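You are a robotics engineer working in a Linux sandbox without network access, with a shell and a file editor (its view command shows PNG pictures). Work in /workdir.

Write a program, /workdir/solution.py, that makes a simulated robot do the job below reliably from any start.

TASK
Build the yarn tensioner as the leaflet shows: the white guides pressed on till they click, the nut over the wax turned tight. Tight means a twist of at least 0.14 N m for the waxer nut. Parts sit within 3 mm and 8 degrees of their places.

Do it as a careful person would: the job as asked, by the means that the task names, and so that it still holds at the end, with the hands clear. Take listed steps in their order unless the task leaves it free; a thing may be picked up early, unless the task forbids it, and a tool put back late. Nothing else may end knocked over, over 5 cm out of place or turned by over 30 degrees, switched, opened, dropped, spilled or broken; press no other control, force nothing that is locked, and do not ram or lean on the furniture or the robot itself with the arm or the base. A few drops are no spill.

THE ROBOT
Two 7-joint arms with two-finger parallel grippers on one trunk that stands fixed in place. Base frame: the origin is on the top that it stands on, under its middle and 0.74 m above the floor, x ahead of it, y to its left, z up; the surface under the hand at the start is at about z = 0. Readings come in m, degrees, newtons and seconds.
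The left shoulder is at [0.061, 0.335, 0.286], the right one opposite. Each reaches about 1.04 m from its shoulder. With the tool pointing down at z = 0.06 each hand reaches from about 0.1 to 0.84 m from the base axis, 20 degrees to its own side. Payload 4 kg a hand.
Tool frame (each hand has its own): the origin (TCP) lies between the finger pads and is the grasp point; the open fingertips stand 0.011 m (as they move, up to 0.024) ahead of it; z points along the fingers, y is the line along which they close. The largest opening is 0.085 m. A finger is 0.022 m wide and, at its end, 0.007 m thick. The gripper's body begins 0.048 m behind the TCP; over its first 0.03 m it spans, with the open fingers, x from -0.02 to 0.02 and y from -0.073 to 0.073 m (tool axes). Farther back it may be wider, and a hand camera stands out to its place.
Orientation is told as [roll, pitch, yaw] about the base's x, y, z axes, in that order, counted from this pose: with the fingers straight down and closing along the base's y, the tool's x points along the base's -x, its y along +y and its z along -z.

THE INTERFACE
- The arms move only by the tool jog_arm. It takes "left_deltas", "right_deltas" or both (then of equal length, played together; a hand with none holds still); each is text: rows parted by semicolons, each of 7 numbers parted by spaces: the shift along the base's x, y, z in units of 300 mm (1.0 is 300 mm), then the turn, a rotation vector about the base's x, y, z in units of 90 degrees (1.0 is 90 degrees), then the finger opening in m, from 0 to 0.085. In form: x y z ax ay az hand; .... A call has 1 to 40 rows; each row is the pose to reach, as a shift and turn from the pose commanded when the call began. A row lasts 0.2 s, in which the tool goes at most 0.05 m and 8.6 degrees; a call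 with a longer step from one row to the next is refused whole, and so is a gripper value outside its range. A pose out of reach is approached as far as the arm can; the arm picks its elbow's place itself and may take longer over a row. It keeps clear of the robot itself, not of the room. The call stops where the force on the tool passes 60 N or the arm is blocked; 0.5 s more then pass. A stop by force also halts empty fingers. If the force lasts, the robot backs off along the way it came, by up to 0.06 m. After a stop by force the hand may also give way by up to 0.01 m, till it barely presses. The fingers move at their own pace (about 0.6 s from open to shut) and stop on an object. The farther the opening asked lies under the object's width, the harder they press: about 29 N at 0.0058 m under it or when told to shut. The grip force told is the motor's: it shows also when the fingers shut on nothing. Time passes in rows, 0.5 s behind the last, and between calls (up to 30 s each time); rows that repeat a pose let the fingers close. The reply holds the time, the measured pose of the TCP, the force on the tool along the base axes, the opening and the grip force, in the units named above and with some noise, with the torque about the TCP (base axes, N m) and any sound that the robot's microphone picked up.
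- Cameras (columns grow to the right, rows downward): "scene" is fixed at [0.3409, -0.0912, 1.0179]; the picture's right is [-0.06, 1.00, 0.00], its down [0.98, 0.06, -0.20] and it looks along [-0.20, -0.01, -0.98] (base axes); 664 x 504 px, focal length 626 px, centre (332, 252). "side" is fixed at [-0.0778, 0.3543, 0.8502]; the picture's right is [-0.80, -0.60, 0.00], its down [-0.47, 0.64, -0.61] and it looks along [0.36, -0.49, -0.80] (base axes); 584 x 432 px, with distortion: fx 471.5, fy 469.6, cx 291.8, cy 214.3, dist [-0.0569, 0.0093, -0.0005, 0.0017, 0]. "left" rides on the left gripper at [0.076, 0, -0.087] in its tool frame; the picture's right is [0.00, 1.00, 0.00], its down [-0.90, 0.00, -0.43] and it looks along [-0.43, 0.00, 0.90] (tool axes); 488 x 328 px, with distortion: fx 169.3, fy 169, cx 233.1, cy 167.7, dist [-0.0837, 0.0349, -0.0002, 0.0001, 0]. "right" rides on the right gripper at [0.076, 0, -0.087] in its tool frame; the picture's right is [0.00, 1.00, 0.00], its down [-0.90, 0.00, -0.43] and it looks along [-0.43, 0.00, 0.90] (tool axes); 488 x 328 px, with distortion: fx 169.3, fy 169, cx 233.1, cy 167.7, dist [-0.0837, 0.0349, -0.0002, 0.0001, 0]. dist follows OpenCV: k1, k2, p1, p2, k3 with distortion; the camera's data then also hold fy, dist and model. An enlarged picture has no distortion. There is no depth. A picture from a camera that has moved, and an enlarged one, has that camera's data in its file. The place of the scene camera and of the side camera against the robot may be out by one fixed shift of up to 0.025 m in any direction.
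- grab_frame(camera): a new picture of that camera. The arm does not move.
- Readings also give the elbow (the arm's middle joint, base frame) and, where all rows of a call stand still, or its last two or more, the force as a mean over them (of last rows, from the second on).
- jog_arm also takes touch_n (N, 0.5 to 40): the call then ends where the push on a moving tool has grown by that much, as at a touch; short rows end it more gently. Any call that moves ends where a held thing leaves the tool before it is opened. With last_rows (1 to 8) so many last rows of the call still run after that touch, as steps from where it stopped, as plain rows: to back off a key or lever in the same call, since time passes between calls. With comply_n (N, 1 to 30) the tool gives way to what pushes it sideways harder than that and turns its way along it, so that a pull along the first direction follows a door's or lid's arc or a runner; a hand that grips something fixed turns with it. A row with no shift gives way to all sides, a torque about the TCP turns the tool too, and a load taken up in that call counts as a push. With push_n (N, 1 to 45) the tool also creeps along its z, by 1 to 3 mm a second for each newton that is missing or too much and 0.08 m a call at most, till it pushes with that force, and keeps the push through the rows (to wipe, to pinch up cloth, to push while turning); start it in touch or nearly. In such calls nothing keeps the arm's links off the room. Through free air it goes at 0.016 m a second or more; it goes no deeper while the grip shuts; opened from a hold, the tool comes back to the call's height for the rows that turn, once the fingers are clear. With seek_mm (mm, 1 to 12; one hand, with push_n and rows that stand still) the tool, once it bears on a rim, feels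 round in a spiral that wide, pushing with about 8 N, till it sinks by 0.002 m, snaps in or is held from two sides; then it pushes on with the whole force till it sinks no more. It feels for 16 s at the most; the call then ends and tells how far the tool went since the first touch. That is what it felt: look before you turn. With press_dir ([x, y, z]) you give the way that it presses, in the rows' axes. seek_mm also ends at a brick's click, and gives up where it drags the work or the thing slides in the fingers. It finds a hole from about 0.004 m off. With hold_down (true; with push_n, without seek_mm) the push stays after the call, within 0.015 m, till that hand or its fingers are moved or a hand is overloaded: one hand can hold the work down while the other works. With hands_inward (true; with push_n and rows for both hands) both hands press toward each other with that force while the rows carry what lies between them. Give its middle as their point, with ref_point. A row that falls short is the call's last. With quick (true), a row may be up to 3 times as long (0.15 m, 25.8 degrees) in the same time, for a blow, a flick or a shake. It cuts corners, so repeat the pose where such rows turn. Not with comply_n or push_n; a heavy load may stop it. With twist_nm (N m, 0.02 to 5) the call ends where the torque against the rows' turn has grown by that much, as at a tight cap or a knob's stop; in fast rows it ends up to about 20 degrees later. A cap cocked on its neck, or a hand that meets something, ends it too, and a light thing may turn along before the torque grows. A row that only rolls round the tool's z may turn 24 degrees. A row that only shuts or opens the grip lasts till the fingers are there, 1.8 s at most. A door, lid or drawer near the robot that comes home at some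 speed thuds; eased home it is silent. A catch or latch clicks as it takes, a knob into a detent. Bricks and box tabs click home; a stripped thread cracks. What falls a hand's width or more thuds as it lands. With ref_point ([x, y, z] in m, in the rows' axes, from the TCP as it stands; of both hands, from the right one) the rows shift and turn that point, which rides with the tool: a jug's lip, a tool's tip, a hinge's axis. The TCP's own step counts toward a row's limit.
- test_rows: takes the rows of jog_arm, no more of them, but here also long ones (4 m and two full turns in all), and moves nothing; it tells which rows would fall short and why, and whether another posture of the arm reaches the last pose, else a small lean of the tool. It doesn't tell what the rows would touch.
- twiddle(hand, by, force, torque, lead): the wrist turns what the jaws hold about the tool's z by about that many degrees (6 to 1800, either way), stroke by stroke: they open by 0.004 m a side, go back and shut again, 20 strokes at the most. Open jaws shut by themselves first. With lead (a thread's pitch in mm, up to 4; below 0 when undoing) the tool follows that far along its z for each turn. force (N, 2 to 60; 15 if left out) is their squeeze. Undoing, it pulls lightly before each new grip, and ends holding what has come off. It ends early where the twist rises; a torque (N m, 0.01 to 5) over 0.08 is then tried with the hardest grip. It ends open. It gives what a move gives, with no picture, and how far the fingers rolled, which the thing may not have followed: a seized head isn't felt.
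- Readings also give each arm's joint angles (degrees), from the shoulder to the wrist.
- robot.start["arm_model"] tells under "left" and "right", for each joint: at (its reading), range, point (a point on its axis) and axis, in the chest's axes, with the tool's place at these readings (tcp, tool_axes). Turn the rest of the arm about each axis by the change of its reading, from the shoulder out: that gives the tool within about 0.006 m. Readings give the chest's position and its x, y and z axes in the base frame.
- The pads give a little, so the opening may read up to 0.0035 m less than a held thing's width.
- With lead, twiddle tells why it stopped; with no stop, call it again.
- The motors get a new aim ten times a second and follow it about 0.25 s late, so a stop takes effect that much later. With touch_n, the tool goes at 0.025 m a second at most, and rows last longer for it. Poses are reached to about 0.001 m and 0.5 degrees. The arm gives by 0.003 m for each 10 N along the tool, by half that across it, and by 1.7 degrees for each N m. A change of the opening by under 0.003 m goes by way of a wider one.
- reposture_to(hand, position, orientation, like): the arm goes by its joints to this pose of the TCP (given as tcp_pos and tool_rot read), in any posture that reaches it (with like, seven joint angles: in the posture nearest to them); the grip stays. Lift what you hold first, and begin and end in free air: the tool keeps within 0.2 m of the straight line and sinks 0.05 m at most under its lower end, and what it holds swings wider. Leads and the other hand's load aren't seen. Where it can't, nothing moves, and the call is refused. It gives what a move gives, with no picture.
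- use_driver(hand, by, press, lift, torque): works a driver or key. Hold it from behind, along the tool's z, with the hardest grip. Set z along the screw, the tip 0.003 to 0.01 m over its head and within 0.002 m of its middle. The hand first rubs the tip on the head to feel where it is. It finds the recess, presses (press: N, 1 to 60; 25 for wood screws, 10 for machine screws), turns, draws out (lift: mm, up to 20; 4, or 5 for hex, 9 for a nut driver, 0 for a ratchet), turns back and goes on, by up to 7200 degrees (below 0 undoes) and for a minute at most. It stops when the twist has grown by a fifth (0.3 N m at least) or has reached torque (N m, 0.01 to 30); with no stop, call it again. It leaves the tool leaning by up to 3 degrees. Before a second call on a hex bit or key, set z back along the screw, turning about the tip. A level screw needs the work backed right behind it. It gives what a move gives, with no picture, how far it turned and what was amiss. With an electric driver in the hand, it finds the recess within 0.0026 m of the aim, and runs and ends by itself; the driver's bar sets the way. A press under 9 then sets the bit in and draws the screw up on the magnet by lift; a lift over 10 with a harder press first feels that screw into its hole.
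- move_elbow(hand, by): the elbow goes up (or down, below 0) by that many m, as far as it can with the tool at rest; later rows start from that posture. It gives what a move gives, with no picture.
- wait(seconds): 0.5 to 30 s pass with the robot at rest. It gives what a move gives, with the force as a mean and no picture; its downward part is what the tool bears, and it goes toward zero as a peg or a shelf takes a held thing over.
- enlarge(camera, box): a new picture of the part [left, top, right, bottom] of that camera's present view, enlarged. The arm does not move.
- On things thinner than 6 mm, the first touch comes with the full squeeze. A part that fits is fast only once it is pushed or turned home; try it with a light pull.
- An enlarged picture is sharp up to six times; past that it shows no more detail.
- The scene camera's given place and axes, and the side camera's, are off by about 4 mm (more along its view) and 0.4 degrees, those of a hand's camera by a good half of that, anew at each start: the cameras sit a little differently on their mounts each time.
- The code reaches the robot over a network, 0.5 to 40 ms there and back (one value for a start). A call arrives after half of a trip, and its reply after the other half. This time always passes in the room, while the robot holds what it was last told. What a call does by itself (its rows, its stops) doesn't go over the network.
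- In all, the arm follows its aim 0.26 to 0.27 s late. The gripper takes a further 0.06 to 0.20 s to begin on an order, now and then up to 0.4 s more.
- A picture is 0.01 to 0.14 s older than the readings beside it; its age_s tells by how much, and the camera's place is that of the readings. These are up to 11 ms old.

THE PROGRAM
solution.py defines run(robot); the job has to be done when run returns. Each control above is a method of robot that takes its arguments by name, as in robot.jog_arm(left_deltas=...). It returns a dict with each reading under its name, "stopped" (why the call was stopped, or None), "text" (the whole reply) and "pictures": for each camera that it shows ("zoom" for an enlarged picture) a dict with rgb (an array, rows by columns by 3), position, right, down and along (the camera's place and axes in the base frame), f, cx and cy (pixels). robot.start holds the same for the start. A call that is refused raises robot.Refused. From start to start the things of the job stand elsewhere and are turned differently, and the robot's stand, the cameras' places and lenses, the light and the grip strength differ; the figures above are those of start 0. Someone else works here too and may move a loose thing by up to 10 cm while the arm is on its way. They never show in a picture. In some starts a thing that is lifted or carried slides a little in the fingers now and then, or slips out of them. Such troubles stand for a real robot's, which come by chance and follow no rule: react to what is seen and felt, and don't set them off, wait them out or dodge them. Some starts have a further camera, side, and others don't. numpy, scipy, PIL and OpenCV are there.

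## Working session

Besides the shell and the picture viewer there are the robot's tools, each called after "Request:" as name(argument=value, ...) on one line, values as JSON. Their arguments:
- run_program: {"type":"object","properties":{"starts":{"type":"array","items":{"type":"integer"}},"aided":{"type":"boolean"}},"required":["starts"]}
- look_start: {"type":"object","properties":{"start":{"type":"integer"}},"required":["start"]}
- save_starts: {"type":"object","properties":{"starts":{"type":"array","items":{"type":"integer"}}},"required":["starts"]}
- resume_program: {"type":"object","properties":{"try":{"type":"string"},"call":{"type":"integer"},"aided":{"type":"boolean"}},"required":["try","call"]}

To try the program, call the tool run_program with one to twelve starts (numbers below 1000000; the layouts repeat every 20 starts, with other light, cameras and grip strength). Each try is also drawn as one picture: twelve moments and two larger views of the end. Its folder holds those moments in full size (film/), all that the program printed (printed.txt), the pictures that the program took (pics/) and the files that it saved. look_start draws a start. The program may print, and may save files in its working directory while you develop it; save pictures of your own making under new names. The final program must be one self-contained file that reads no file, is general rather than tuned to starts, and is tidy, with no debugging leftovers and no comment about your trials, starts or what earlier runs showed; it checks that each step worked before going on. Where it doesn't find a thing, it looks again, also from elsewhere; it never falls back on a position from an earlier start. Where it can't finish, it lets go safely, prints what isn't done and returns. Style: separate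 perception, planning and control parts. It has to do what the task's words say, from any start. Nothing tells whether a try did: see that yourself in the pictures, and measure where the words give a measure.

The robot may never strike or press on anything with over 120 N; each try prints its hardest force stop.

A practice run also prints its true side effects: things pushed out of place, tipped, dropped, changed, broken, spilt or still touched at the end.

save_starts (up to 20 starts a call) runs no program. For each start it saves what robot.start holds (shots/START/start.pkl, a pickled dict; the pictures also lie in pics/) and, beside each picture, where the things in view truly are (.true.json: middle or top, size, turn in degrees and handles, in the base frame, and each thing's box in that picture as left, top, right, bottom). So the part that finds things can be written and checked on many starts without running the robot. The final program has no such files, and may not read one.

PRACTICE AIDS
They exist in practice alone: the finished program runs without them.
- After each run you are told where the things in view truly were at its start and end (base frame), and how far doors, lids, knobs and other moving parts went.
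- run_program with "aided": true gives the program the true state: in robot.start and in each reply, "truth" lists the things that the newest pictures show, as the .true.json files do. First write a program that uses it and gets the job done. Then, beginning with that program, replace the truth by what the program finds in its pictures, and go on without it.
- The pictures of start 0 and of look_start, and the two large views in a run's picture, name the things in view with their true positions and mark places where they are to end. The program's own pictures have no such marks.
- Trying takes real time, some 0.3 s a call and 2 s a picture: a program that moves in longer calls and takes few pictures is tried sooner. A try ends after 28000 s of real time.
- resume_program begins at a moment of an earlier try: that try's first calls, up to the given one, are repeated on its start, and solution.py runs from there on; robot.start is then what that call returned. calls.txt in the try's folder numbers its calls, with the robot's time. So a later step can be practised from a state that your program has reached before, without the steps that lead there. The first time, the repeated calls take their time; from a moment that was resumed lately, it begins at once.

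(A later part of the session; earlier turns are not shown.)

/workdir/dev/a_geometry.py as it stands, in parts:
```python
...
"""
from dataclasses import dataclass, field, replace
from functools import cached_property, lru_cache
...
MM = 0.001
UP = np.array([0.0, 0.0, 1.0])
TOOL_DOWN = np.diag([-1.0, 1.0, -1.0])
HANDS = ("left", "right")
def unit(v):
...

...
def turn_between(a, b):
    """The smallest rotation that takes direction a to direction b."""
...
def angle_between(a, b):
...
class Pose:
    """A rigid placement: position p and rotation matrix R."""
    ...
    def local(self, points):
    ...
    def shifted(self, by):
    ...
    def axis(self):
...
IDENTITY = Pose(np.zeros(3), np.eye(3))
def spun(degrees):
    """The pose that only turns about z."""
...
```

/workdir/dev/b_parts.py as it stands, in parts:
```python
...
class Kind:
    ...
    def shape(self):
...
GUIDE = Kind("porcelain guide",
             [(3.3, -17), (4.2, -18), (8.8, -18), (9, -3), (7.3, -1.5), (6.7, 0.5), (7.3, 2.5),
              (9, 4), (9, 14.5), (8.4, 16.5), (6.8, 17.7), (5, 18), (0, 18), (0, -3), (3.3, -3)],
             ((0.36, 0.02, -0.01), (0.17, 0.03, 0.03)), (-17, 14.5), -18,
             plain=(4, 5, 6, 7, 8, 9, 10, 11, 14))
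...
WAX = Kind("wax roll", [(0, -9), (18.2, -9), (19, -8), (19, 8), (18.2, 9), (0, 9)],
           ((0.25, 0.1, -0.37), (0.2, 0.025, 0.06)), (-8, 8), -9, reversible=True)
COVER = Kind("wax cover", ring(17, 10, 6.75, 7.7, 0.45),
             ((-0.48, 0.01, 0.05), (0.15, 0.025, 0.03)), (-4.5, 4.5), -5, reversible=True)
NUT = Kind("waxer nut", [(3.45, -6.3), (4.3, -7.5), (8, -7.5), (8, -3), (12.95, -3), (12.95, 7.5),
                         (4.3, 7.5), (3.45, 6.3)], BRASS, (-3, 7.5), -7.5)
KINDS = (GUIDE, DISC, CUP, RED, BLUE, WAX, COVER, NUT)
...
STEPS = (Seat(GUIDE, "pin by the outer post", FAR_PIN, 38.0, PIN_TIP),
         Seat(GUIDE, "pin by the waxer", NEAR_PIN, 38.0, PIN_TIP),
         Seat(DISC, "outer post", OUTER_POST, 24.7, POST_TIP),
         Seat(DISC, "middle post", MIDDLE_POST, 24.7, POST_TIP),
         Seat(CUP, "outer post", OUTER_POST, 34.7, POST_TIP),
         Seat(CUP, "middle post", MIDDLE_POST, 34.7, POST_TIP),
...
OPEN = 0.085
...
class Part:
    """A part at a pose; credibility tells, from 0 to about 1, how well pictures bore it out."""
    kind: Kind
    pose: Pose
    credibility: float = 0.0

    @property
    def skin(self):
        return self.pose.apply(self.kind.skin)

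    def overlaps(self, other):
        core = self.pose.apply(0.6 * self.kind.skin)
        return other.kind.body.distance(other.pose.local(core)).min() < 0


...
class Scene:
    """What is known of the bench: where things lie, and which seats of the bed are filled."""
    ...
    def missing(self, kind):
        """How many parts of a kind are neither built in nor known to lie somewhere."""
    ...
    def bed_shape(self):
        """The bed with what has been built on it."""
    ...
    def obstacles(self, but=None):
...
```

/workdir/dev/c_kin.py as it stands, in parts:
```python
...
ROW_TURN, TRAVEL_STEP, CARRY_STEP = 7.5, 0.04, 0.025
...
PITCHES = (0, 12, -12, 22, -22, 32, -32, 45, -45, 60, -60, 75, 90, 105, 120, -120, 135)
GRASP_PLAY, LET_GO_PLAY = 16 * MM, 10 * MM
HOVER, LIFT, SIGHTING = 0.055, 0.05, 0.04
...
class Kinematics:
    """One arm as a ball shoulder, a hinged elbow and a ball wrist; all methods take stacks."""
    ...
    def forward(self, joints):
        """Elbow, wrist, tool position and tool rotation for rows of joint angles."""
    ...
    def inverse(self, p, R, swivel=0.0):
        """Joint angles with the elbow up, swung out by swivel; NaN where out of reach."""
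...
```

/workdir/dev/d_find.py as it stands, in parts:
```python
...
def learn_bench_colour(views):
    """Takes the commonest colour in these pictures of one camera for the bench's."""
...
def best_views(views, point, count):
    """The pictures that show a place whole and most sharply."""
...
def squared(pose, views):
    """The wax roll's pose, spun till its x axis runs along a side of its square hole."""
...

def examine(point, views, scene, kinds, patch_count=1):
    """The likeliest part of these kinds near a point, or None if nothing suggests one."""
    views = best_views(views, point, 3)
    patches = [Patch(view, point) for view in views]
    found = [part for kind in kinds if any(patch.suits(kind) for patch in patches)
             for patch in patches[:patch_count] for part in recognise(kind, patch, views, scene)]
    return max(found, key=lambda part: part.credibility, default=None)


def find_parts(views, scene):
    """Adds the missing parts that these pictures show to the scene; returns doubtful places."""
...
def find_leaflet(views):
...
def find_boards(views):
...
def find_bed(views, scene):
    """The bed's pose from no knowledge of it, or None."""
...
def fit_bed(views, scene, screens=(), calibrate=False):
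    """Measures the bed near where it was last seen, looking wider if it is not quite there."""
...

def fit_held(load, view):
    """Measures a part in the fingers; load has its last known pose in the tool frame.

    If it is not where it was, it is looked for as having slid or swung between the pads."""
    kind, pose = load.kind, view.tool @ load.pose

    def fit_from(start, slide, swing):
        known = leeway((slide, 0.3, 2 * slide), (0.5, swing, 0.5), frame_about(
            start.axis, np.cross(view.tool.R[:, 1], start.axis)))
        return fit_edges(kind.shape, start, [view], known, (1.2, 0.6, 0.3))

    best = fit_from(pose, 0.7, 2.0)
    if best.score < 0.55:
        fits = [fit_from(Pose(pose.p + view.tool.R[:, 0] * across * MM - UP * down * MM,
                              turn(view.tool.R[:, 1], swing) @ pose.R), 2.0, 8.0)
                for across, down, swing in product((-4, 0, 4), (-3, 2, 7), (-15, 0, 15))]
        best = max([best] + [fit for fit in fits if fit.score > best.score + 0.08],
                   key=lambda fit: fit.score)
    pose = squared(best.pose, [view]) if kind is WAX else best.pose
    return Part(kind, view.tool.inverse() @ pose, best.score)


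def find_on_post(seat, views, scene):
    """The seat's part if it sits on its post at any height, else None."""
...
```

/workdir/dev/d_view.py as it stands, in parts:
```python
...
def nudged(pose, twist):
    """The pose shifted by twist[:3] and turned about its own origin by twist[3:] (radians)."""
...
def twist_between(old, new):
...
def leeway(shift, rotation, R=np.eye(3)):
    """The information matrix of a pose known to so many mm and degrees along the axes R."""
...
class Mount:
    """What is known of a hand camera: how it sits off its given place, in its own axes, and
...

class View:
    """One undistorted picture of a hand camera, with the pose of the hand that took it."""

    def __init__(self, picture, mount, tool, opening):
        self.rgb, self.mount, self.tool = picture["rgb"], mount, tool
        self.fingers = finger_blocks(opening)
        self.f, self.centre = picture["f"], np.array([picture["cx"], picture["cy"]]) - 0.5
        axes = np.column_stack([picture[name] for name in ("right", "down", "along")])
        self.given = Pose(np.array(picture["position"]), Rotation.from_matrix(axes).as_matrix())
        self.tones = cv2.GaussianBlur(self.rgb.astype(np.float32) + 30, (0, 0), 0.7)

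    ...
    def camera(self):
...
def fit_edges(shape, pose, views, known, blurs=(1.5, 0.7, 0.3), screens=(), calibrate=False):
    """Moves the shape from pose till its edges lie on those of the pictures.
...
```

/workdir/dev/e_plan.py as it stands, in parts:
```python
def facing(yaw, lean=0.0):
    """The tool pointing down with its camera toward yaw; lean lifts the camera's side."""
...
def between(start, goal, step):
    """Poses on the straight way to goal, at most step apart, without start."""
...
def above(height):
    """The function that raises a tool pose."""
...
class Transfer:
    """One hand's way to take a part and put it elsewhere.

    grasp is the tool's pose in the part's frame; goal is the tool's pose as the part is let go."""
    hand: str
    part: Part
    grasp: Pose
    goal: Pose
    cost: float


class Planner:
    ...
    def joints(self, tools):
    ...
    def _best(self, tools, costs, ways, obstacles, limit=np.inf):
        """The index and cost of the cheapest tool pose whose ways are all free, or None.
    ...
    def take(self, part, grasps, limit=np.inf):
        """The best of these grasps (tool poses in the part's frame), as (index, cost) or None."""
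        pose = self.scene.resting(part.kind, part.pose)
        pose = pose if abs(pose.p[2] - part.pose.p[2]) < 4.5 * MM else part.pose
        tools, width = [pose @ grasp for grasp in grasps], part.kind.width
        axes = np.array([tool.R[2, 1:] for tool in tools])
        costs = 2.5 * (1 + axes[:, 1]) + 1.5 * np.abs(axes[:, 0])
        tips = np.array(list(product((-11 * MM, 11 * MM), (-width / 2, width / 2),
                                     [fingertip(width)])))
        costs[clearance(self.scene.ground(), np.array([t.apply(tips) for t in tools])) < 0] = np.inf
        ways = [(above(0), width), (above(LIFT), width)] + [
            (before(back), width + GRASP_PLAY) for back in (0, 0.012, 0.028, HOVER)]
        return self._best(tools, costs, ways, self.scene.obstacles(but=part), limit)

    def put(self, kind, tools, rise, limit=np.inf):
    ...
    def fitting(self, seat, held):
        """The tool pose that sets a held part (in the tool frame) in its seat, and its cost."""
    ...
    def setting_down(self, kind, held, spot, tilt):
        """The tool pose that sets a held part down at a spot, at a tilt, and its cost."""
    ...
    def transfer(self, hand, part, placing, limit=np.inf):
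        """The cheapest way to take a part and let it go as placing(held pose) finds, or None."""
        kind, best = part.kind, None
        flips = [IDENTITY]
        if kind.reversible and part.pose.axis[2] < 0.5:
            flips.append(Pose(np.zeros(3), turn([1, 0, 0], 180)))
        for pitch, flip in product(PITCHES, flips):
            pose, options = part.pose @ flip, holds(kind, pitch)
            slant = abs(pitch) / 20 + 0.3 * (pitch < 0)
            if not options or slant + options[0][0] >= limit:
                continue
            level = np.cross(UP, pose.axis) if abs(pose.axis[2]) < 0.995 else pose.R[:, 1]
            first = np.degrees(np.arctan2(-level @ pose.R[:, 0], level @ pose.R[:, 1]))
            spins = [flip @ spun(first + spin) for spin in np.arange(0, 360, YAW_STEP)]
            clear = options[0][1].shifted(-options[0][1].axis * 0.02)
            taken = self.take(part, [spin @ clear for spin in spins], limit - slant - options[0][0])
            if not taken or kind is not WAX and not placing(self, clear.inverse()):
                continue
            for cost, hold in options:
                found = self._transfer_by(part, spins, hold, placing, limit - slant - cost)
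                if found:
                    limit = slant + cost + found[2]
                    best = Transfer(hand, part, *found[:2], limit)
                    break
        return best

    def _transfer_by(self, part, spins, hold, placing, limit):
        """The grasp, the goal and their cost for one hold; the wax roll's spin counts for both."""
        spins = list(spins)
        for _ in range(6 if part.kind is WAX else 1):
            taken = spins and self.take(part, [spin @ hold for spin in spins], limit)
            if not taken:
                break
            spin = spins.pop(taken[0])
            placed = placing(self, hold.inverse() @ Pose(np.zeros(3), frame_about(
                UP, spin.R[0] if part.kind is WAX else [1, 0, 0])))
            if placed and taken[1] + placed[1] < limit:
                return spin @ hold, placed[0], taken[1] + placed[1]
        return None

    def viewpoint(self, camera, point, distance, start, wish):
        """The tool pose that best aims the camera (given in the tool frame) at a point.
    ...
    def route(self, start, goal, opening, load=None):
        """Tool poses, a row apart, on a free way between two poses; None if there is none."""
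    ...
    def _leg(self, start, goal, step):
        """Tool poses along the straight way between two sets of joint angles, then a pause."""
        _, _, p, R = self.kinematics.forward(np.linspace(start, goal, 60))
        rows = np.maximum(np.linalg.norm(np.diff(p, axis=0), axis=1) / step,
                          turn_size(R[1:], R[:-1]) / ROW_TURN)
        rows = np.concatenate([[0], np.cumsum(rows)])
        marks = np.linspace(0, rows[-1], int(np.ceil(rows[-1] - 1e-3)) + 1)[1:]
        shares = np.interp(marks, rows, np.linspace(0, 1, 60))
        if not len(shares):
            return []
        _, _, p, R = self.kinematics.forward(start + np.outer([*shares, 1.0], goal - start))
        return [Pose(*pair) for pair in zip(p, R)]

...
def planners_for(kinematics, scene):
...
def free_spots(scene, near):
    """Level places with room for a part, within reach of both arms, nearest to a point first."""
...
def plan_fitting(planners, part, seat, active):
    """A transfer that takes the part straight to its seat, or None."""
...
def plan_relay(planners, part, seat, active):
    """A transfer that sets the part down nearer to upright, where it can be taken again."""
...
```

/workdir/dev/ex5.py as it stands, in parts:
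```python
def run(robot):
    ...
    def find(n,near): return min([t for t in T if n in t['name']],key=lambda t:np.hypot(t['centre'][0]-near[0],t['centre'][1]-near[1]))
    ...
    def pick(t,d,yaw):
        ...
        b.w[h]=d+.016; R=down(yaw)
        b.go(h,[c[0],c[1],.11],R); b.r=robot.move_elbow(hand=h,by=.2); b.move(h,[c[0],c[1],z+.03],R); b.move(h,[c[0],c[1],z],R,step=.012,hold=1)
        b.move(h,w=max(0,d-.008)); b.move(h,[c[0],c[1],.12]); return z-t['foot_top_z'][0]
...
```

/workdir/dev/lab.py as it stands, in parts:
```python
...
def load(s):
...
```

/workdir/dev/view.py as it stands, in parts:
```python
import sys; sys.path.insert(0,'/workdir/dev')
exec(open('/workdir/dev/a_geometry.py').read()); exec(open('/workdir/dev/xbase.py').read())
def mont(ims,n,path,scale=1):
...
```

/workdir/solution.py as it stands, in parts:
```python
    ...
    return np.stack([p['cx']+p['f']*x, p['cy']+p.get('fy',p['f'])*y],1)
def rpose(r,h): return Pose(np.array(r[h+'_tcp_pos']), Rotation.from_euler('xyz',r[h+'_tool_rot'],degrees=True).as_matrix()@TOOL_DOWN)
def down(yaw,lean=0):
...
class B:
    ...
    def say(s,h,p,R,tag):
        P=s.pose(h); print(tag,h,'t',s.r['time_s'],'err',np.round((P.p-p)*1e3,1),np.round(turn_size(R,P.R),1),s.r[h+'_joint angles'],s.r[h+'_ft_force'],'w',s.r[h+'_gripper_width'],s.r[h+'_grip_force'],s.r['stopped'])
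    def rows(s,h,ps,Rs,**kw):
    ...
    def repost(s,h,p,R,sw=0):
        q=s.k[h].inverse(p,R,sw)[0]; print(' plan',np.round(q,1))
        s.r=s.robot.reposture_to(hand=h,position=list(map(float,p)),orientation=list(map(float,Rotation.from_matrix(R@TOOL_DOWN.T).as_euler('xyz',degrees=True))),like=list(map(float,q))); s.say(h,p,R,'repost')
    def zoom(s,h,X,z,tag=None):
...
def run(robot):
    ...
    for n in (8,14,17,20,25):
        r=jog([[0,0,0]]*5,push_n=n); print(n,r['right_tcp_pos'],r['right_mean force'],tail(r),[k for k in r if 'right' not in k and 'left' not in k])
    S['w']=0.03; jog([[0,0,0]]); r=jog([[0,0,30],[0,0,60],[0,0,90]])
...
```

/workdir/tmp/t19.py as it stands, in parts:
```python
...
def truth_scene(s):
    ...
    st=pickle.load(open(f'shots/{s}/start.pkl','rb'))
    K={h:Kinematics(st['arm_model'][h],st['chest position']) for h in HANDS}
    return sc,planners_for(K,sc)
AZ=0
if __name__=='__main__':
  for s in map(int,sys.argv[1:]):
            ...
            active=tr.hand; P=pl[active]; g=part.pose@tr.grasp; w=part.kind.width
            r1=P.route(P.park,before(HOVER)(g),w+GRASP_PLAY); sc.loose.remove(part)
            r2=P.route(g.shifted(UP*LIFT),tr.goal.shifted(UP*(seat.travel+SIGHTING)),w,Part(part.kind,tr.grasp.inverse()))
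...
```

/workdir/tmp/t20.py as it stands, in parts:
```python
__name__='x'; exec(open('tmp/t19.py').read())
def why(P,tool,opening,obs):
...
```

```bash
cd /workdir; python - <<'E'
s=open('dev/e_plan.py').read()
s=s.replace('''        """The best of these grasps (tool poses in the part's frame), as (index, cost) or None."""''','''        """The best of these grasps (tool poses in the part's frame), as (index, cost, opening)."""''')
s=s.replace('''        ways = [(above(0), width), (above(LIFT), width)] + [
            (before(back), width + GRASP_PLAY) for back in (0, 0.012, 0.028, HOVER)]
        return self._best(tools, costs, ways, self.scene.obstacles(but=part), limit)
''','''        for play, extra in ((16 * MM, 0.0), (7 * MM, 0.5)):
            ways = [(above(0), width), (above(LIFT), width)] + [
                (before(back), width + play) for back in (0, 0.012, 0.028, HOVER)]
            best = self._best(tools, costs + extra, ways, self.scene.obstacles(but=part), limit)
            if best:
                return *best, width + play
        return None
''')
s=s.replace('''    grasp: Pose
    goal: Pose
''','''    grasp: Pose
    opening: float
    goal: Pose
''')
s=s.replace('''                    limit = slant + cost + found[2]
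                    best = Transfer(hand, part, *found[:2], limit)''','''                    limit = slant + cost + found[3]
                    best = Transfer(hand, part, *found[:3], limit)''')
s=s.replace("return spin @ hold, placed[0], taken[1] + placed[1]","return spin @ hold, taken[2], placed[0], taken[1] + placed[1]")
s=s.replace('"""The grasp, the goal and their cost for one hold; the wax roll\'s spin counts for both."""','"""Grasp, opening, goal and cost for one hold; the wax roll\'s spin counts at both ends."""')
open('dev/e_plan.py','w').write(s)
s=open('dev/c_kin.py').read()
s=s.replace("GRASP_PLAY, LET_GO_PLAY = 16 * MM, 10 * MM","LET_GO_PLAY = 9 * MM")
open('dev/c_kin.py','w').write(s)
s=open('tmp/t19.py').read().replace("w+GRASP_PLAY","tr.opening"); open('tmp/t19.py','w').write(s)
E
cd dev; cat > f_control.py <<'E'


# ======================================================================================
# Control
# ======================================================================================

SQUEEZE = 8 * MM
FINE_STEP, SLOW_STEP = 1 * MM, 4 * MM


class Mishap(Exception):
    """A step went wrong in a way that another try may mend."""


class Link:
    """The robot's calls; keeps the newest readings and counts the snaps that were heard."""

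    def __init__(self, robot):
        self.robot, self.readings, self.snaps = robot, dict(robot.start), 0

    def call(self, name, **arguments):
        try:
            reply = getattr(self.robot, name)(**arguments)
        except self.robot.Refused as refusal:
            raise Mishap(f"{name} was refused: {refusal}") from refusal
        self.readings.update(reply)
        self.snaps += any(word in str(reply.get("heard", "")) for word in ("snap", "click"))
        return reply


class Arm:
    """One arm with its gripper and camera.

    Rows count from the commanded pose, which the robot does not tell, so it is tracked as aim.
    load is the part between the fingers, with its pose in the tool frame."""

    def __init__(self, link, hand):
        self.link, self.hand, self.mount = link, hand, Mount()
        start = link.robot.start
        self.kinematics = Kinematics(start["arm_model"][hand], start["chest position"])
        self.aim, self.opening, self.load = self.pose, OPEN, None
        self.lens = start["pictures"][hand]
        self.camera = self.pose.inverse() @ camera_pose(self.lens)

    def reading(self, name):
        return np.array(self.link.readings[f"{self.hand}_{name}"])

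    @property
    def pose(self):
        turned = Rotation.from_euler("xyz", self.reading("tool_rot"), degrees=True)
        return Pose(self.reading("tcp_pos"), turned.as_matrix() @ TOOL_DOWN)

    @property
    def width(self):
        return float(self.reading("gripper_width"))

    def follow(self, path, **guards):
        """Moves the tool through poses, one a row; tells whether it got to the end unstopped."""
        for first in range(0, len(path), 40):
            poses = path[first:first + 40]
            rows = ";".join(" ".join(f"{value:.5f}" for value in (
                *twist_between(self.aim, pose) / np.repeat([0.3, np.pi / 2], 3), self.opening))
                for pose in poses)
            stopped = self.link.call("jog_arm", **{f"{self.hand}_deltas": rows}, **guards)["stopped"]
            self.aim = self._nearest([self.aim] + poses) if stopped else poses[-1]
            self.check_load()
            if stopped:
                return False
        return True

    def _nearest(self, path):
        """The pose on a path that the stopped tool has got to."""
        measured, lever = self.pose, np.repeat([1, 0.05], 3)
        poses = [nudged(a, twist_between(a, b) * share) for a, b in zip(path, path[1:])
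                 for share in np.linspace(0, 1, 17)]
        best = min(poses, key=lambda pose: np.linalg.norm(twist_between(pose, measured) * lever))
        return best if np.linalg.norm(best.p - measured.p) < 3 * MM else measured

    def glide(self, goal, step=0.015, **guards):
        """Moves the tool in a straight line."""
        return self.follow(between(self.aim, goal, step), **guards)

    def travel(self, path):
        """Moves the tool through free air till it rests at the path's end."""
        arrived = self.follow(path + path[-1:])
        error = twist_between(self.aim, self.pose)
        astray = np.linalg.norm(error[:3]) > 2.5 * MM or np.linalg.norm(error[3:]) > np.radians(1.2)
        self.aim = nudged(self.aim, error * (1.0 if astray else 0.25))
        if not arrived or np.linalg.norm(error * np.repeat([1, 0.1], 3)) > 8 * MM:
            raise Mishap(f"the {self.hand} arm did not get where it was sent")

    def shift(self, goal, step=0.015):
        """Travels in a straight line."""
        self.travel(between(self.aim, goal, step) + [goal])

    def reposture(self, goal):
        """Goes to a pose by the joints, into the posture that the planner reckons with."""
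        turned = Rotation.from_matrix(goal.R @ TOOL_DOWN.T).as_euler("xyz", degrees=True)
        like = self.kinematics.inverse(goal.p, goal.R)[0]
        reply = self.link.call("reposture_to", hand=self.hand, position=goal.p.tolist(),
                               orientation=turned.tolist(), like=like.tolist())
        self.aim = self.pose if reply["stopped"] else goal

    def posture_error(self):
        """How far the elbow (m) and the joints (degrees) are from the planner's posture."""
        planned = self.kinematics.inverse(self.aim.p, self.aim.R)
        elbow = self.kinematics.forward(planned)[0][0]
        return (np.linalg.norm(elbow - self.reading("elbow")),
                np.abs(planned[0] - self.reading("joint angles")).max())

    def raise_elbow(self):
        self.link.call("move_elbow", hand=self.hand, by=0.2)

    def open(self, opening):
        """Lets go, and sees that the fingers have got that wide."""
        self.opening, self.load = min(opening, OPEN), None
        for _ in range(3):
            self.follow([self.aim])
            if abs(self.width - self.opening) < 3 * MM:
                return
        raise Mishap(f"the {self.hand} fingers do not open")

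    def close_on(self, load):
        """Grips a part (given in the tool frame), and sees that something that wide is there."""
        self.opening = load.kind.width - SQUEEZE
        for _ in range(3):
            self.follow([self.aim])
            if self.reading("grip_force") > 8 or self.width < self.opening + 2 * MM:
                break
        if not -3.8 * MM < self.width - load.kind.width < 2.5 * MM:
            raise Mishap(f"the {self.hand} fingers did not get the {load.kind.name}")
        self.load = load

    def check_load(self):
        if self.load and self.width < self.load.kind.width - 5.5 * MM:
            name, self.load = self.load.kind.name, None
            raise Mishap(f"the {name} has left the {self.hand} fingers")

    def bearing(self):
        """The upward force on the tool, as a mean over a moment of rest."""
        self.link.call("wait", seconds=0.5)
        return self.reading("mean force")[2]

    def picture(self, box):
        """An enlarged picture of a box of the camera's view."""
        reply = self.link.call("enlarge", camera=self.hand, box=[int(round(edge)) for edge in box])
        return View(reply["pictures"]["zoom"], self.mount, self.pose, self.width)

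    def look(self, point, zoom):
        """An enlarged picture around a point."""
        x, y, z = (self.pose @ self.camera).local(point)
        size = np.array(self.lens["rgb"].shape[1::-1])
        middle = [self.lens["cx"], self.lens["cy"]] + self.lens["f"] * np.array([x, y]) / z
        half = size / zoom / 2
        middle = np.clip(middle, half, size - half)
        return self.picture([*(middle - half), *(middle + half)])
E
cat > g_job.py <<'E'


# ======================================================================================
# The job
# ======================================================================================

TRIES = 10
TIGHT = 0.2
THREAD_PITCH = 1 * MM
INNER_STATIONS = ((0.24, -25), (0.24, 0), (0.38, 0))
OUTER_STATIONS = ((0.38, 15), (0.24, 0), (0.24, -25))


class Job:
    """Builds the tensioner step by step. One arm works at a time while the other is parked."""

    def __init__(self, robot):
        self.link = Link(robot)
        self.arms = {hand: Arm(self.link, hand) for hand in HANDS}
        self.scene = Scene([IDENTITY.shifted(arm.kinematics.shoulder * [1, 1, 0])
                            for arm in self.arms.values()])
        self.arm, self.planners = self.arms["left"], {}
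        self.doubtful, self.lost_at, self.secured = [], None, False

    def build(self):
        self.get_bearings()
        for seat in STEPS:
            self.fill(seat)
        self.inspect()

    # Moving about

    @property
    def planner(self):
        return self.planners[self.arm.hand]

    def use(self, hand):
        if hand != self.arm.hand:
            self.go(self.planner.park)
            self.arm = self.arms[hand]

    def go(self, goal):
        """Takes the working hand to a pose by a free route."""
        arm = self.arm
        path = self.planner.route(arm.aim, goal, arm.width, arm.load)
        if path is None:
            raise Mishap(f"the {arm.hand} arm has no free route")
        if path:
            arm.travel(path)
        if arm.posture_error()[0] > 0.07:
            arm.raise_elbow()

    def go_to_view(self, point, distance, wish, hands=HANDS):
        """Aims the camera of either hand at a point; wish tells the cost of each direction."""
        options = []
        for hand in hands:
            arm = self.arms[hand]
            found = self.planners[hand].viewpoint(arm.camera, point, distance, arm.aim, wish)
            if found:
                options.append((found[1] + 0.4 * (arm is not self.arm), hand, found[0]))
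        if not options:
            raise Mishap("no hand can look at the place")
        _, hand, pose = min(options, key=lambda option: option[0])
        self.use(hand)
        if self.arm.opening < OPEN:
            self.arm.open(OPEN)
        self.go(pose)

    def look_round(self, point, distance, zooms, count=2, slant=27, hands=HANDS):
        """Pictures of a point by one hand, from several sides at about that slant."""
        views, sides = [], []

        def wish(directions):
            cost = np.abs(angle_between(directions, UP) - slant) / 20
            for side in sides:
                cost += 2.5 * np.maximum(1 - angle_between(directions, side) / (1.3 * slant), 0)
            return cost

        for _ in range(count):
            self.go_to_view(point, distance, wish, [self.arm.hand] if views else hands)
            views += [self.arm.look(point, zoom) for zoom in zooms]
            sides.append(unit(views[-1].camera.p - point))
        return views

    # Finding things

    def get_bearings(self):
        """Finds the leaflet, the boards, the bed and the parts, and calibrates both cameras."""
        views = [arm.picture([0, 0, *arm.lens["rgb"].shape[1::-1]]) for arm in self.arms.values()]
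        for arm in self.arms.values():
            arm.reposture(Pose(np.array([0.26, arm.kinematics.shoulder[1], 0.34]), facing(0)))
        survey = []
        for arm in self.arms.values():
            side = np.sign(arm.kinematics.shoulder[1])
            for x, lean in INNER_STATIONS:
                arm.shift(Pose(np.array([x, side * 0.125, 0.25]), facing(0, lean)), TRAVEL_STEP)
                survey += self.wide_pictures(arm)
            learn_bench_colour(survey[-2 * len(INNER_STATIONS):])
        self.scene.leaflet = find_leaflet(views + survey)
        if not self.scene.leaflet:
            raise Mishap("the leaflet is not to be seen")
        self.planners = planners_for({h: arm.kinematics for h, arm in self.arms.items()}, self.scene)
        for hand in HANDS:
            self.arm = self.arms[hand]
            side = np.sign(self.arm.kinematics.shoulder[1])
            y = self.scene.leaflet.p[1] + side * 0.36
            for x, lean in OUTER_STATIONS:
                self.go(Pose(np.array([x, side * max(side * y, 0.28), 0.25]), facing(0, lean)))
                survey += self.wide_pictures(self.arm)
            learn_bench_colour([view for view in survey if view.mount is self.arm.mount])
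            self.go(self.planner.park)
        self.scene.boards = find_boards(survey)
        self.scene.bed = find_bed(survey, self.scene)
        if not self.scene.bed:
            raise Mishap("the bed is not to be seen")
        for hand in HANDS[::-1]:
            self.calibrate(hand)
        self.doubtful = find_parts(survey, self.scene)

    @staticmethod
    def wide_pictures(arm):
        return [arm.picture([left, 0, left + 272, 183]) for left in (0, 200)]

    def calibrate(self, hand):
        """Learns how a hand's camera sits on its mount, from pictures of the bed."""
        views = self.look_round(self.scene.bed.p + UP * 0.02, 0.24, (1.7, 3.5), 3, 30, [hand])
        fit = fit_bed(views, self.scene, calibrate=True)
        if fit.score < 0.4:
            raise Mishap("the bed is not where it was seen")
        self.scene.bed = fit.pose

    def measure_bed(self, views, screens=()):
        fit = fit_bed(views, self.scene, screens)
        if fit.score < 0.4:
            raise Mishap("the bed is not where it was seen")
        self.scene.bed = fit.pose

    def look_closely(self, point):
        """Finds out what lies at a place, and enters it in the scene; returns it, or None."""
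        scene = self.scene
        scene.loose = [part for part in scene.loose if np.linalg.norm(part.pose.p - point) > 0.012]
        kinds = [kind for kind in KINDS if any(seat.kind is kind and seat not in scene.built
                                               for seat in STEPS)]
        views = self.look_round(point, 0.2, [3.5])
        part = examine(point, views, scene, kinds, 2)
        if part and part.credibility > 0.3 and part.pose.axis[2] < 0.995:
            views += self.look_along(part)
            part = examine(part.pose.p, views, scene, kinds, 3, 4)
        if not part or part.credibility < 0.42:
            return None
        if part.kind is WAX:
            part.pose = squared(part.pose, views)
        scene.loose = [other for other in scene.loose if not part.overlaps(other)] + [part]
        return part

    def look_along(self, part):
        """Slanting pictures of both ends of a part that does not stand upright."""
        views = []
        for end in (1, -1):
            side = unit(end * unit(part.pose.axis * [1, 1, 0]) + UP)
            self.go_to_view(part.pose.p, 0.2, lambda way: angle_between(way, side) / 10,
                            [self.arm.hand])
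            views.append(self.arm.look(part.pose.p, 4))
        return views

    def search(self, point):
        """Looks anew at the surroundings of a place."""
        views = self.look_round(point * [1, 1, 0], 0.33, [1.7], 3, 22)
        before = self.scene.loose
        self.scene.loose = [part for part in before if np.linalg.norm(part.pose.p - point) > 0.13]
        self.doubtful = find_parts(views, self.scene)
        self.scene.loose += [part for part in before if self.scene.missing(part.kind) > 0
                             and not any(part.overlaps(other) for other in self.scene.loose)]

    def search_bench(self):
        """Looks anew at the whole bench."""
        views, middle = [], self.scene.leaflet.p
        for y, x in product(middle[1] + np.array([0.45, 0.15, -0.15, -0.45]), (0.12, middle[0] - 0.1)):
            with suppress(Mishap):
                views += self.look_round(np.array([x, y, 0.0]), 0.36, [1.5], 2, 22)
        self.scene.bed = find_bed(views, self.scene) or self.scene.bed
        self.scene.loose = []
        self.doubtful = find_parts(views, self.scene)

    def locate(self, seat):
        """A loose part for the seat, seen closely just now."""
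        target = (self.scene.bed @ seat.pose).p
        for stage in range(4):
            if self.lost_at is not None:
                place, self.lost_at = self.lost_at, None
                self.search(place)
            elif stage > 1:
                self.search_bench()
            known = [part for part in self.scene.loose if part.kind is seat.kind]
            known.sort(key=lambda part: np.linalg.norm(part.pose.p - target))
            for place in [part.pose.p for part in known] + self.doubtful[:2 * stage]:
                part = self.look_closely(place)
                if part and part.kind is seat.kind:
                    return part
                if not part and stage == 0:
                    self.lost_at = place
                    break
        raise Mishap(f"no {seat.kind.name} is to be found")

    # Handling parts

    def fill(self, seat):
        """Does one step of the leaflet, mending what goes wrong, till it is seen to be done."""
        perched, self.secured = None, False
        for _ in range(TRIES):
            try:
                self.attempt(seat, perched)
            except Mishap as mishap:
                print(f"{seat}: {mishap}")
                self.recover()
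            perched = self.check(seat)
            if perched and self.is_home(seat, perched):
                self.scene.built.append(seat)
                self.lost_at = None
                return
        raise Mishap(f"{seat} did not go on in {TRIES} tries")

    def attempt(self, seat, perched):
        """Takes a part to its seat, or to a better place if it cannot go there at once."""
        part = perched or self.locate(seat)
        transfer = plan_fitting(self.planners, part, seat, self.arm.hand)
        relay = not transfer and plan_relay(self.planners, part, seat, self.arm.hand)
        if not transfer and not relay:
            raise Mishap("no hand can take it where it lies")
        self.pick(transfer or relay)
        if not (perched and transfer and seat.kind in (GUIDE, NUT)):
            self.lift()
            if relay:
                return self.set_down(relay.goal @ relay.grasp.inverse())
            self.thread(seat)
        if seat.kind is GUIDE:
            self.press_home(seat)
        elif seat.kind is NUT:
            self.screw_tight(seat)
        self.let_go(seat.travel + SIGHTING)

    def pick(self, transfer):
        """Closes the fingers on a loose part, after a last look at it."""
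        part = transfer.part
        self.use(transfer.hand)
        arm = self.arm
        self.lost_at = part.pose.p
        self.go(before(HOVER)(part.pose @ transfer.grasp))
        pose = fit_again(part, arm.look(part.pose.p, 4), self.scene)
        self.scene.loose = [other for other in self.scene.loose if other is not part]
        if not pose:
            raise Mishap("it is no longer where it was seen")
        grasp = pose @ transfer.grasp
        arm.open(transfer.opening)
        arm.shift(before(0.03)(grasp))
        if not arm.follow(between(arm.aim, before(5 * MM)(grasp), SLOW_STEP)
                          + between(before(5 * MM)(grasp), grasp, 2 * FINE_STEP), touch_n=4):
            if np.linalg.norm(arm.pose.p - grasp.p) > 3 * MM:
                raise Mishap("the fingers met something on their way down")
            arm.glide(before(1 * MM)(arm.aim))
        arm.close_on(Part(part.kind, between_pads(arm.pose.inverse() @ pose)))

    def lift(self):
        """Lifts the gripped part, and sees how it sits in the fingers."""
        arm = self.arm
        if not arm.glide(above(0.012)(arm.aim), SLOW_STEP, touch_n=8):
            raise Mishap("it does not come up")
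        arm.shift(above(LIFT - 0.012)(arm.aim))
        self.measure_load()

    def measure_load(self):
        arm = self.arm
        view = arm.look((arm.pose @ arm.load.pose).p, 3)
        arm.load = fit_held(arm.load, view)
        if arm.load.credibility < 0.35:
            raise Mishap("it sits askew in the fingers")
        return view

    def set_down(self, pose):
        """Puts the held part on the bench, at about that pose."""
        arm = self.arm
        kind = arm.load.kind
        found = self.planner.setting_down(kind, arm.load.pose, pose.p, angle_between(pose.axis, UP))
        if not found:
            raise Mishap("it cannot be set down as it is held")
        goal = found[0]
        self.go(above(HOVER)(goal))
        arm.shift(above(0.012)(goal))
        arm.glide(above(-4 * MM)(goal), FINE_STEP, touch_n=2.5)
        self.scene.loose.append(Part(kind, arm.pose @ arm.load.pose))
        self.let_go(HOVER)
        self.lost_at = None

    def let_go(self, rise):
        arm = self.arm
        arm.open(arm.width + LET_GO_PLAY)
        arm.shift(above(rise)(arm.aim))

    def seated(self, seat):
        """The tool pose that holds the load in its seat, turned as little as can be."""
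        arm = self.arm
        home = self.scene.bed @ seat.pose
        x, y, _ = home.R.T @ (arm.aim @ arm.load.pose).R[:, 0]
        yaw = np.degrees(np.arctan2(y, x))
        return home @ spun(90 * round(yaw / 90) if seat.kind is WAX else yaw) @ arm.load.pose.inverse()

    def thread(self, seat):
        """Brings the held part over its post and lowers it onto it."""
        arm = self.arm
        found = self.planner.fitting(seat, arm.load.pose)
        if not found:
            raise Mishap("it cannot go to its seat as it is held")
        drop = (found[0] @ arm.load.pose).p[2] - (self.scene.bed @ seat.pose).p[2]
        self.go(above(seat.travel + SIGHTING - drop)(found[0]))
        self.lost_at = (self.scene.bed @ seat.pose).p
        views = [arm.look(self.lost_at, 1.5)]
        self.measure_bed(views, [(seat.kind.shape, arm.pose @ arm.load.pose)])
        for across, along, spin in ((0, 0, 0), (0, 0, 0), (2, 0, 4), (-2, 0, -4), (0, 2, 8),
                                    (0, -2, -8)):
            arm.shift(above(seat.travel + 0.01)(self.seated(seat)))
            views = views[:1] + [self.measure_load(), arm.look(self.lost_at, 1.5)]
            self.measure_bed(views, [(seat.kind.shape, arm.pose @ arm.load.pose)])
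            home = self.seated(seat)
            home = home.shifted(np.cross(home.R[:, 1], UP) * across * MM + home.R[:, 1] * along * MM)
            if seat.kind is WAX:
                home = home @ arm.load.pose @ spun(spin) @ arm.load.pose.inverse()
            if self.lower(seat, home, drop):
                return
            arm.shift(above(seat.travel + 0.01)(home), SLOW_STEP)
            views = []
        raise Mishap("its hole does not find the post")

    def lower(self, seat, home, drop):
        """Lowers the held part along its post; tells whether it got far enough down."""
        arm = self.arm
        arm.shift(above(seat.travel + 4 * MM)(home), SLOW_STEP)
        if seat.kind is NUT:
            arm.glide(above(seat.travel - 4 * MM)(home), FINE_STEP, touch_n=3)
            return self.start_thread(seat)
        entered = above(seat.travel - (13 if seat.kind in (WAX, COVER) else 6) * MM)(home)
        if not arm.glide(entered, FINE_STEP, touch_n=5):
            return False
        if seat.kind is not GUIDE:
            arm.glide(above(drop)(home), 2 * FINE_STEP, touch_n=7)
        return True

    def press_home(self, seat):
        """Presses the held guide down till it snaps."""
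        arm, snaps = self.arm, self.link.snaps
        home = self.seated(seat)
        for force in (9, 14, 20):
            arm.glide(above(-7 * MM)(home), FINE_STEP, touch_n=force)
            arm.bearing()
            if self.link.snaps > snaps:
                break
        self.secured = self.secured or self.link.snaps > snaps
        arm.glide(above(max(arm.bearing(), 0) * 0.3 * MM)(arm.aim))

    def turn_nut(self, degrees, step, **guards):
        """Turns the tool clockwise about the nut, following its thread; False if it was stopped."""
        arm = self.arm
        nut = Pose((arm.aim @ arm.load.pose).p if arm.load else self.nut_axis, np.eye(3))
        self.nut_axis = nut.p
        angles = np.linspace(0, degrees, int(np.ceil(abs(degrees) / step)) + 1)[1:]
        sink = THREAD_PITCH / 360 if arm.load else 0.0
        return arm.follow([(nut @ spun(-angle) @ nut.inverse() @ arm.aim).shifted(-UP * sink * angle)
                           for angle in angles], **guards)

    def start_thread(self, seat):
        return True

    def screw_tight(self, seat):
        raise NotImplementedError

    # Checking and mending

    def check(self, seat):
        """The seat's part if it is on its post, else None."""
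        place = (self.scene.bed @ seat.pose).p
        views = self.look_round(place, 0.2, (1.5, 3.5), 1, 42)
        self.measure_bed(views)
        return find_on_post(seat, views[1:], self.scene)

    def is_home(self, seat, part):
        rise = (part.pose.p - (self.scene.bed @ seat.pose).p)[2]
        return abs(rise) < 2.5 * MM and (self.secured or seat.kind not in (GUIDE, NUT))

    def recover(self):
        """Gets the working hand empty and into free air."""
        arm = self.arm
        if self.lost_at is not None or arm.load:
            self.lost_at = arm.pose.p + arm.pose.axis * 0.02 if arm.opening < 0.04 else self.lost_at
        if arm.load:
            arm.shift(above(max(0.12 - arm.aim.p[2], 0.01))(arm.aim))
            for spot in free_spots(self.scene, arm.aim.p):
                with suppress(Mishap):
                    return self.set_down(IDENTITY.shifted(spot))
        self.let_go(max(0.12 - arm.aim.p[2], 0.01))

    def inspect(self):
        pass


def run(robot):
    job = Job(robot)
    try:
        job.build()
    except Mishap as mishap:
        print(f"Giving up: {mishap}.")
    job.go(job.planner.park)
E
python - <<'E'
s=open('/workdir/dev/d_view.py').read()
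s=s.replace('''        axes = np.column_stack([picture[name] for name in ("right", "down", "along")])
        self.given = Pose(np.array(picture["position"]), Rotation.from_matrix(axes).as_matrix())
''','''        self.given = camera_pose(picture)
''').replace('''class View:''','''def camera_pose(picture):
    axes = np.column_stack([picture[name] for name in ("right", "down", "along")])
    return Pose(np.array(picture["position"]), Rotation.from_matrix(axes).as_matrix())


class View:''')
open('/workdir/dev/d_view.py','w').write(s)
s=open('/workdir/dev/d_find.py').read()
s=s.replace('''def examine(point, views, scene, kinds, patch_count=1):''','''def examine(point, views, scene, kinds, patch_count=1, view_count=3):''').replace("    views = best_views(views, point, 3)\n    patches","    views = best_views(views, point, view_count)\n    patches")
s=s.replace('''def fit_held(load, view):''','''def fit_again(part, view, scene):
    """The part's pose as one more picture shows it, or None if it is no longer there."""
    fit = fit_edges(part.kind.shape, part.pose, [view], leeway((1.5, 1.5, 0.8), 0.3),
                    (1.6, 0.8, 0.35), [(scene.bed_shape(), scene.bed)])
    near = np.linalg.norm(fit.pose.p - part.pose.p) < 5 * MM
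    return fit.pose if near and fit.score > 0.4 else None


def between_pads(pose):
    """A pose in the tool frame as the closing pads leave it: in their middle and along them."""
    return Pose(pose.p * [1, 0, 1], turn_between(pose.axis, pose.axis * [1, 0, 1]) @ pose.R)


def fit_held(load, view):''')
open('/workdir/dev/d_find.py','w').write(s)
s=open('/workdir/dev/a_geometry.py').read()
s=s.replace("from dataclasses import dataclass, field, replace","from contextlib import suppress\nfrom dataclasses import dataclass, field")
open('/workdir/dev/a_geometry.py','w').write(s)
E
cat > z_dev.py <<'E'


# ---- development wrapper ----
import pickle as _pk, time as _tm, traceback as _tb, builtins as _bi
np.set_printoptions(precision=2, suppress=True, linewidth=200)
_LOG = []; _F = [None]; _J = [None]; _DEPTH = [0]
def _say(*a):
    t = _J[0].link.readings['time_s'] if _J[0] else 0
    _bi.print(f"{t:6.1f} #{len(_LOG):<4d}" + ' ' * _DEPTH[0], *a, file=_F[0], flush=True)
def _s(x):
    if isinstance(x, Pose):
        return f"<{(x.p*1e3).round(1)} z{x.axis} x{np.degrees(np.arctan2(x.R[1,0],x.R[0,0])):.1f}>"
    if isinstance(x, Part): return f"{x.kind.name}{_s(x.pose)}c{x.credibility:.2f}"
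    if isinstance(x, Fit): return f"fit{_s(x.pose)}s{x.score:.2f} e{x.extent:.2f}"
    if isinstance(x, Transfer): return f"T({x.hand} p{angle_between(x.grasp.axis,-UP):.0f} g{_s(x.grasp)} o{x.opening*1e3:.0f} goal{_s(x.goal)} c{x.cost:.1f})"
    if isinstance(x, (Seat,)): return str(x)
    if isinstance(x, np.ndarray): return str((x*1e3).round(1))
    if isinstance(x, (list, tuple)) and len(x) and isinstance(x[0], Pose): return '[' + ' '.join(_s(y) for y in x[:2]) + ']'
    if isinstance(x, (bool, int, str, type(None))): return str(x)
    if isinstance(x, float): return f'{x:.4f}'
    return ''
def _wrap(owner, name, enter=False):
    f = owner[name] if isinstance(owner, dict) else getattr(owner, name)
    def g(*a, **k):
        if enter: _say('>', name, *[_s(x) for x in a]); _DEPTH[0] += 1
        t = _tm.process_time()
        try: r = f(*a, **k)
        except Mishap as e:
            _say('!', name, e); raise
        finally: _DEPTH[0] -= enter
        dt = _tm.process_time() - t
        if not enter or _s(r) not in ('', 'None'): _say('=', name, _s(r), f'({dt:.0f}s)' if dt > 3 else '')
        if name == 'find_parts': _say('  loose', *['\n              ' + _s(p) for p in a[1].loose], '\n   doubt', [_s(p) for p in r[:4]])
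        if name == 'calibrate': _say('  mount', a[0].arm.mount.error * 1e3, np.sqrt(np.diag(np.linalg.inv(a[0].arm.mount.information))) * 1e3)
        return r
    if isinstance(owner, dict): owner[name] = g
    else: setattr(owner, name, g)
for _n in 'find_leaflet find_boards find_bed find_parts fit_bed fit_again fit_held find_on_post plan_fitting plan_relay'.split(): _wrap(globals(), _n)
for _n in 'fill calibrate look_closely search search_bench pick lift set_down thread lower press_home screw_tight start_thread check recover inspect'.split():
    if hasattr(Job, _n): _wrap(Job, _n, True)
class _Spy:
    def __init__(s, robot): s._r = robot; s.start = robot.start; s.Refused = robot.Refused
    def __getattr__(s, name):
        def call(**k):
            try: r = getattr(s._r, name)(**k)
            except s.Refused as e:
                _LOG.append((name, k, str(e))); raise
            q = dict(r); q['pictures'] = {c: {**p, 'rgb': cv2.imencode('.png', p['rgb'])[1]} for c, p in r.get('pictures', {}).items()}
            _LOG.append((name, k, q))
            h = k.get('hand') or next((h for h in HANDS if h + '_deltas' in k), None)
            extra = {a: b for a, b in k.items() if a.endswith('_n') or a.endswith('_nm')}
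            if h and (r.get('stopped') or r.get('heard') or extra or name != 'jog_arm' or 'short' in r['text']):
                _say('   .', name, extra, np.array(r[h + '_tcp_pos']) * 1e3, 'F', r[h + '_ft_force'], 'M', r[h + '_moment'], 'w', r[h + '_gripper_width'], r[h + '_grip_force'], (r.get('stopped') or '')[:110], r.get('heard') or '', r['text'][r['text'].find('short') - 60:][:200] if 'short' in r['text'] else '')
            elif r.get('heard'): _say('   . heard', r['heard'])
            return r
        return call
_init = Job.__init__
def _i(self, robot): _init(self, robot); _J[0] = self
Job.__init__ = _i
_go = Job.go
def _g(self, goal):
    _go(self, goal); e = self.arm.posture_error()
    if e[1] > 40: _say('   posture', self.arm.hand, e, self.arm.reading('joint angles'), self.planner.joints([self.arm.aim]))
Job.go = _g
_run = run
def run(robot, log='log.txt'):
    _F[0] = open(log, 'w'); t0 = _tm.time()
    try: _run(_Spy(robot))
    except Exception: _say(_tb.format_exc()); _bi.print(_tb.format_exc()[-300:])
    finally:
        _bi.print('built', len(_J[0].scene.built), 'real', round(_tm.time() - t0), 'cpu', round(_tm.process_time()))
        if log == 'log.txt': _pk.dump((robot.start, _LOG), open('calls.pkl', 'wb'))
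E
cat > make.sh <<'E'
#!/bin/bash
cd /workdir/dev; cat a_geometry.py b_shapes.py b_parts.py d_view.py d_find.py c_kin.py e_plan.py f_control.py g_job.py > final.py
if [ "$1" = final ]; then cp final.py ../solution.py; else cat final.py z_dev.py > ../solution.py; fi
python -c "import ast;ast.parse(open('/workdir/solution.py').read())"
E
cat > replay.py <<'E'
"""python dev/replay.py RUNDIR [upto]: replays logged replies through the present code (or the run's own with OWN=1)"""
import sys,pickle,os,cv2,numpy as np
class Done(BaseException): pass
class Fake:
    class Refused(Exception): pass
    def __init__(s,d,upto=10**9): s.start,s.log=pickle.load(open(d+'/calls.pkl','rb')); s.i=0; s.upto=upto
    def __getattr__(s,name):
        def call(**k):
            if s.i>=min(len(s.log),s.upto): raise Done('end')
            n,kk,r=s.log[s.i]
            if n!=name: raise Done(f'diverged at {s.i}: {name} vs {n}')
            s.i+=1
            if isinstance(r,str): raise s.Refused(r)
            r=dict(r); r['pictures']={c:{**p,'rgb':cv2.imdecode(p['rgb'],1)} for c,p in r['pictures'].items()}
            return r
        return call
def replay(d,upto=10**9,own=False,hook=None):
    G={}; exec(compile(open(d+'/solution.py' if own else '/workdir/solution.py').read(),'solution.py','exec'),G)
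    if hook: hook(G)
    try: G['run'](Fake(d,upto),'/workdir/tmp/replay.txt')
    except Done as e: print(e)
    return G
if __name__=='__main__': replay(sys.argv[1],int(sys.argv[2]) if len(sys.argv)>2 else 10**9,bool(os.environ.get('OWN')))
E
chmod +x make.sh; ./make.sh; wc -l final.py
```

```text
2016 final.py
```

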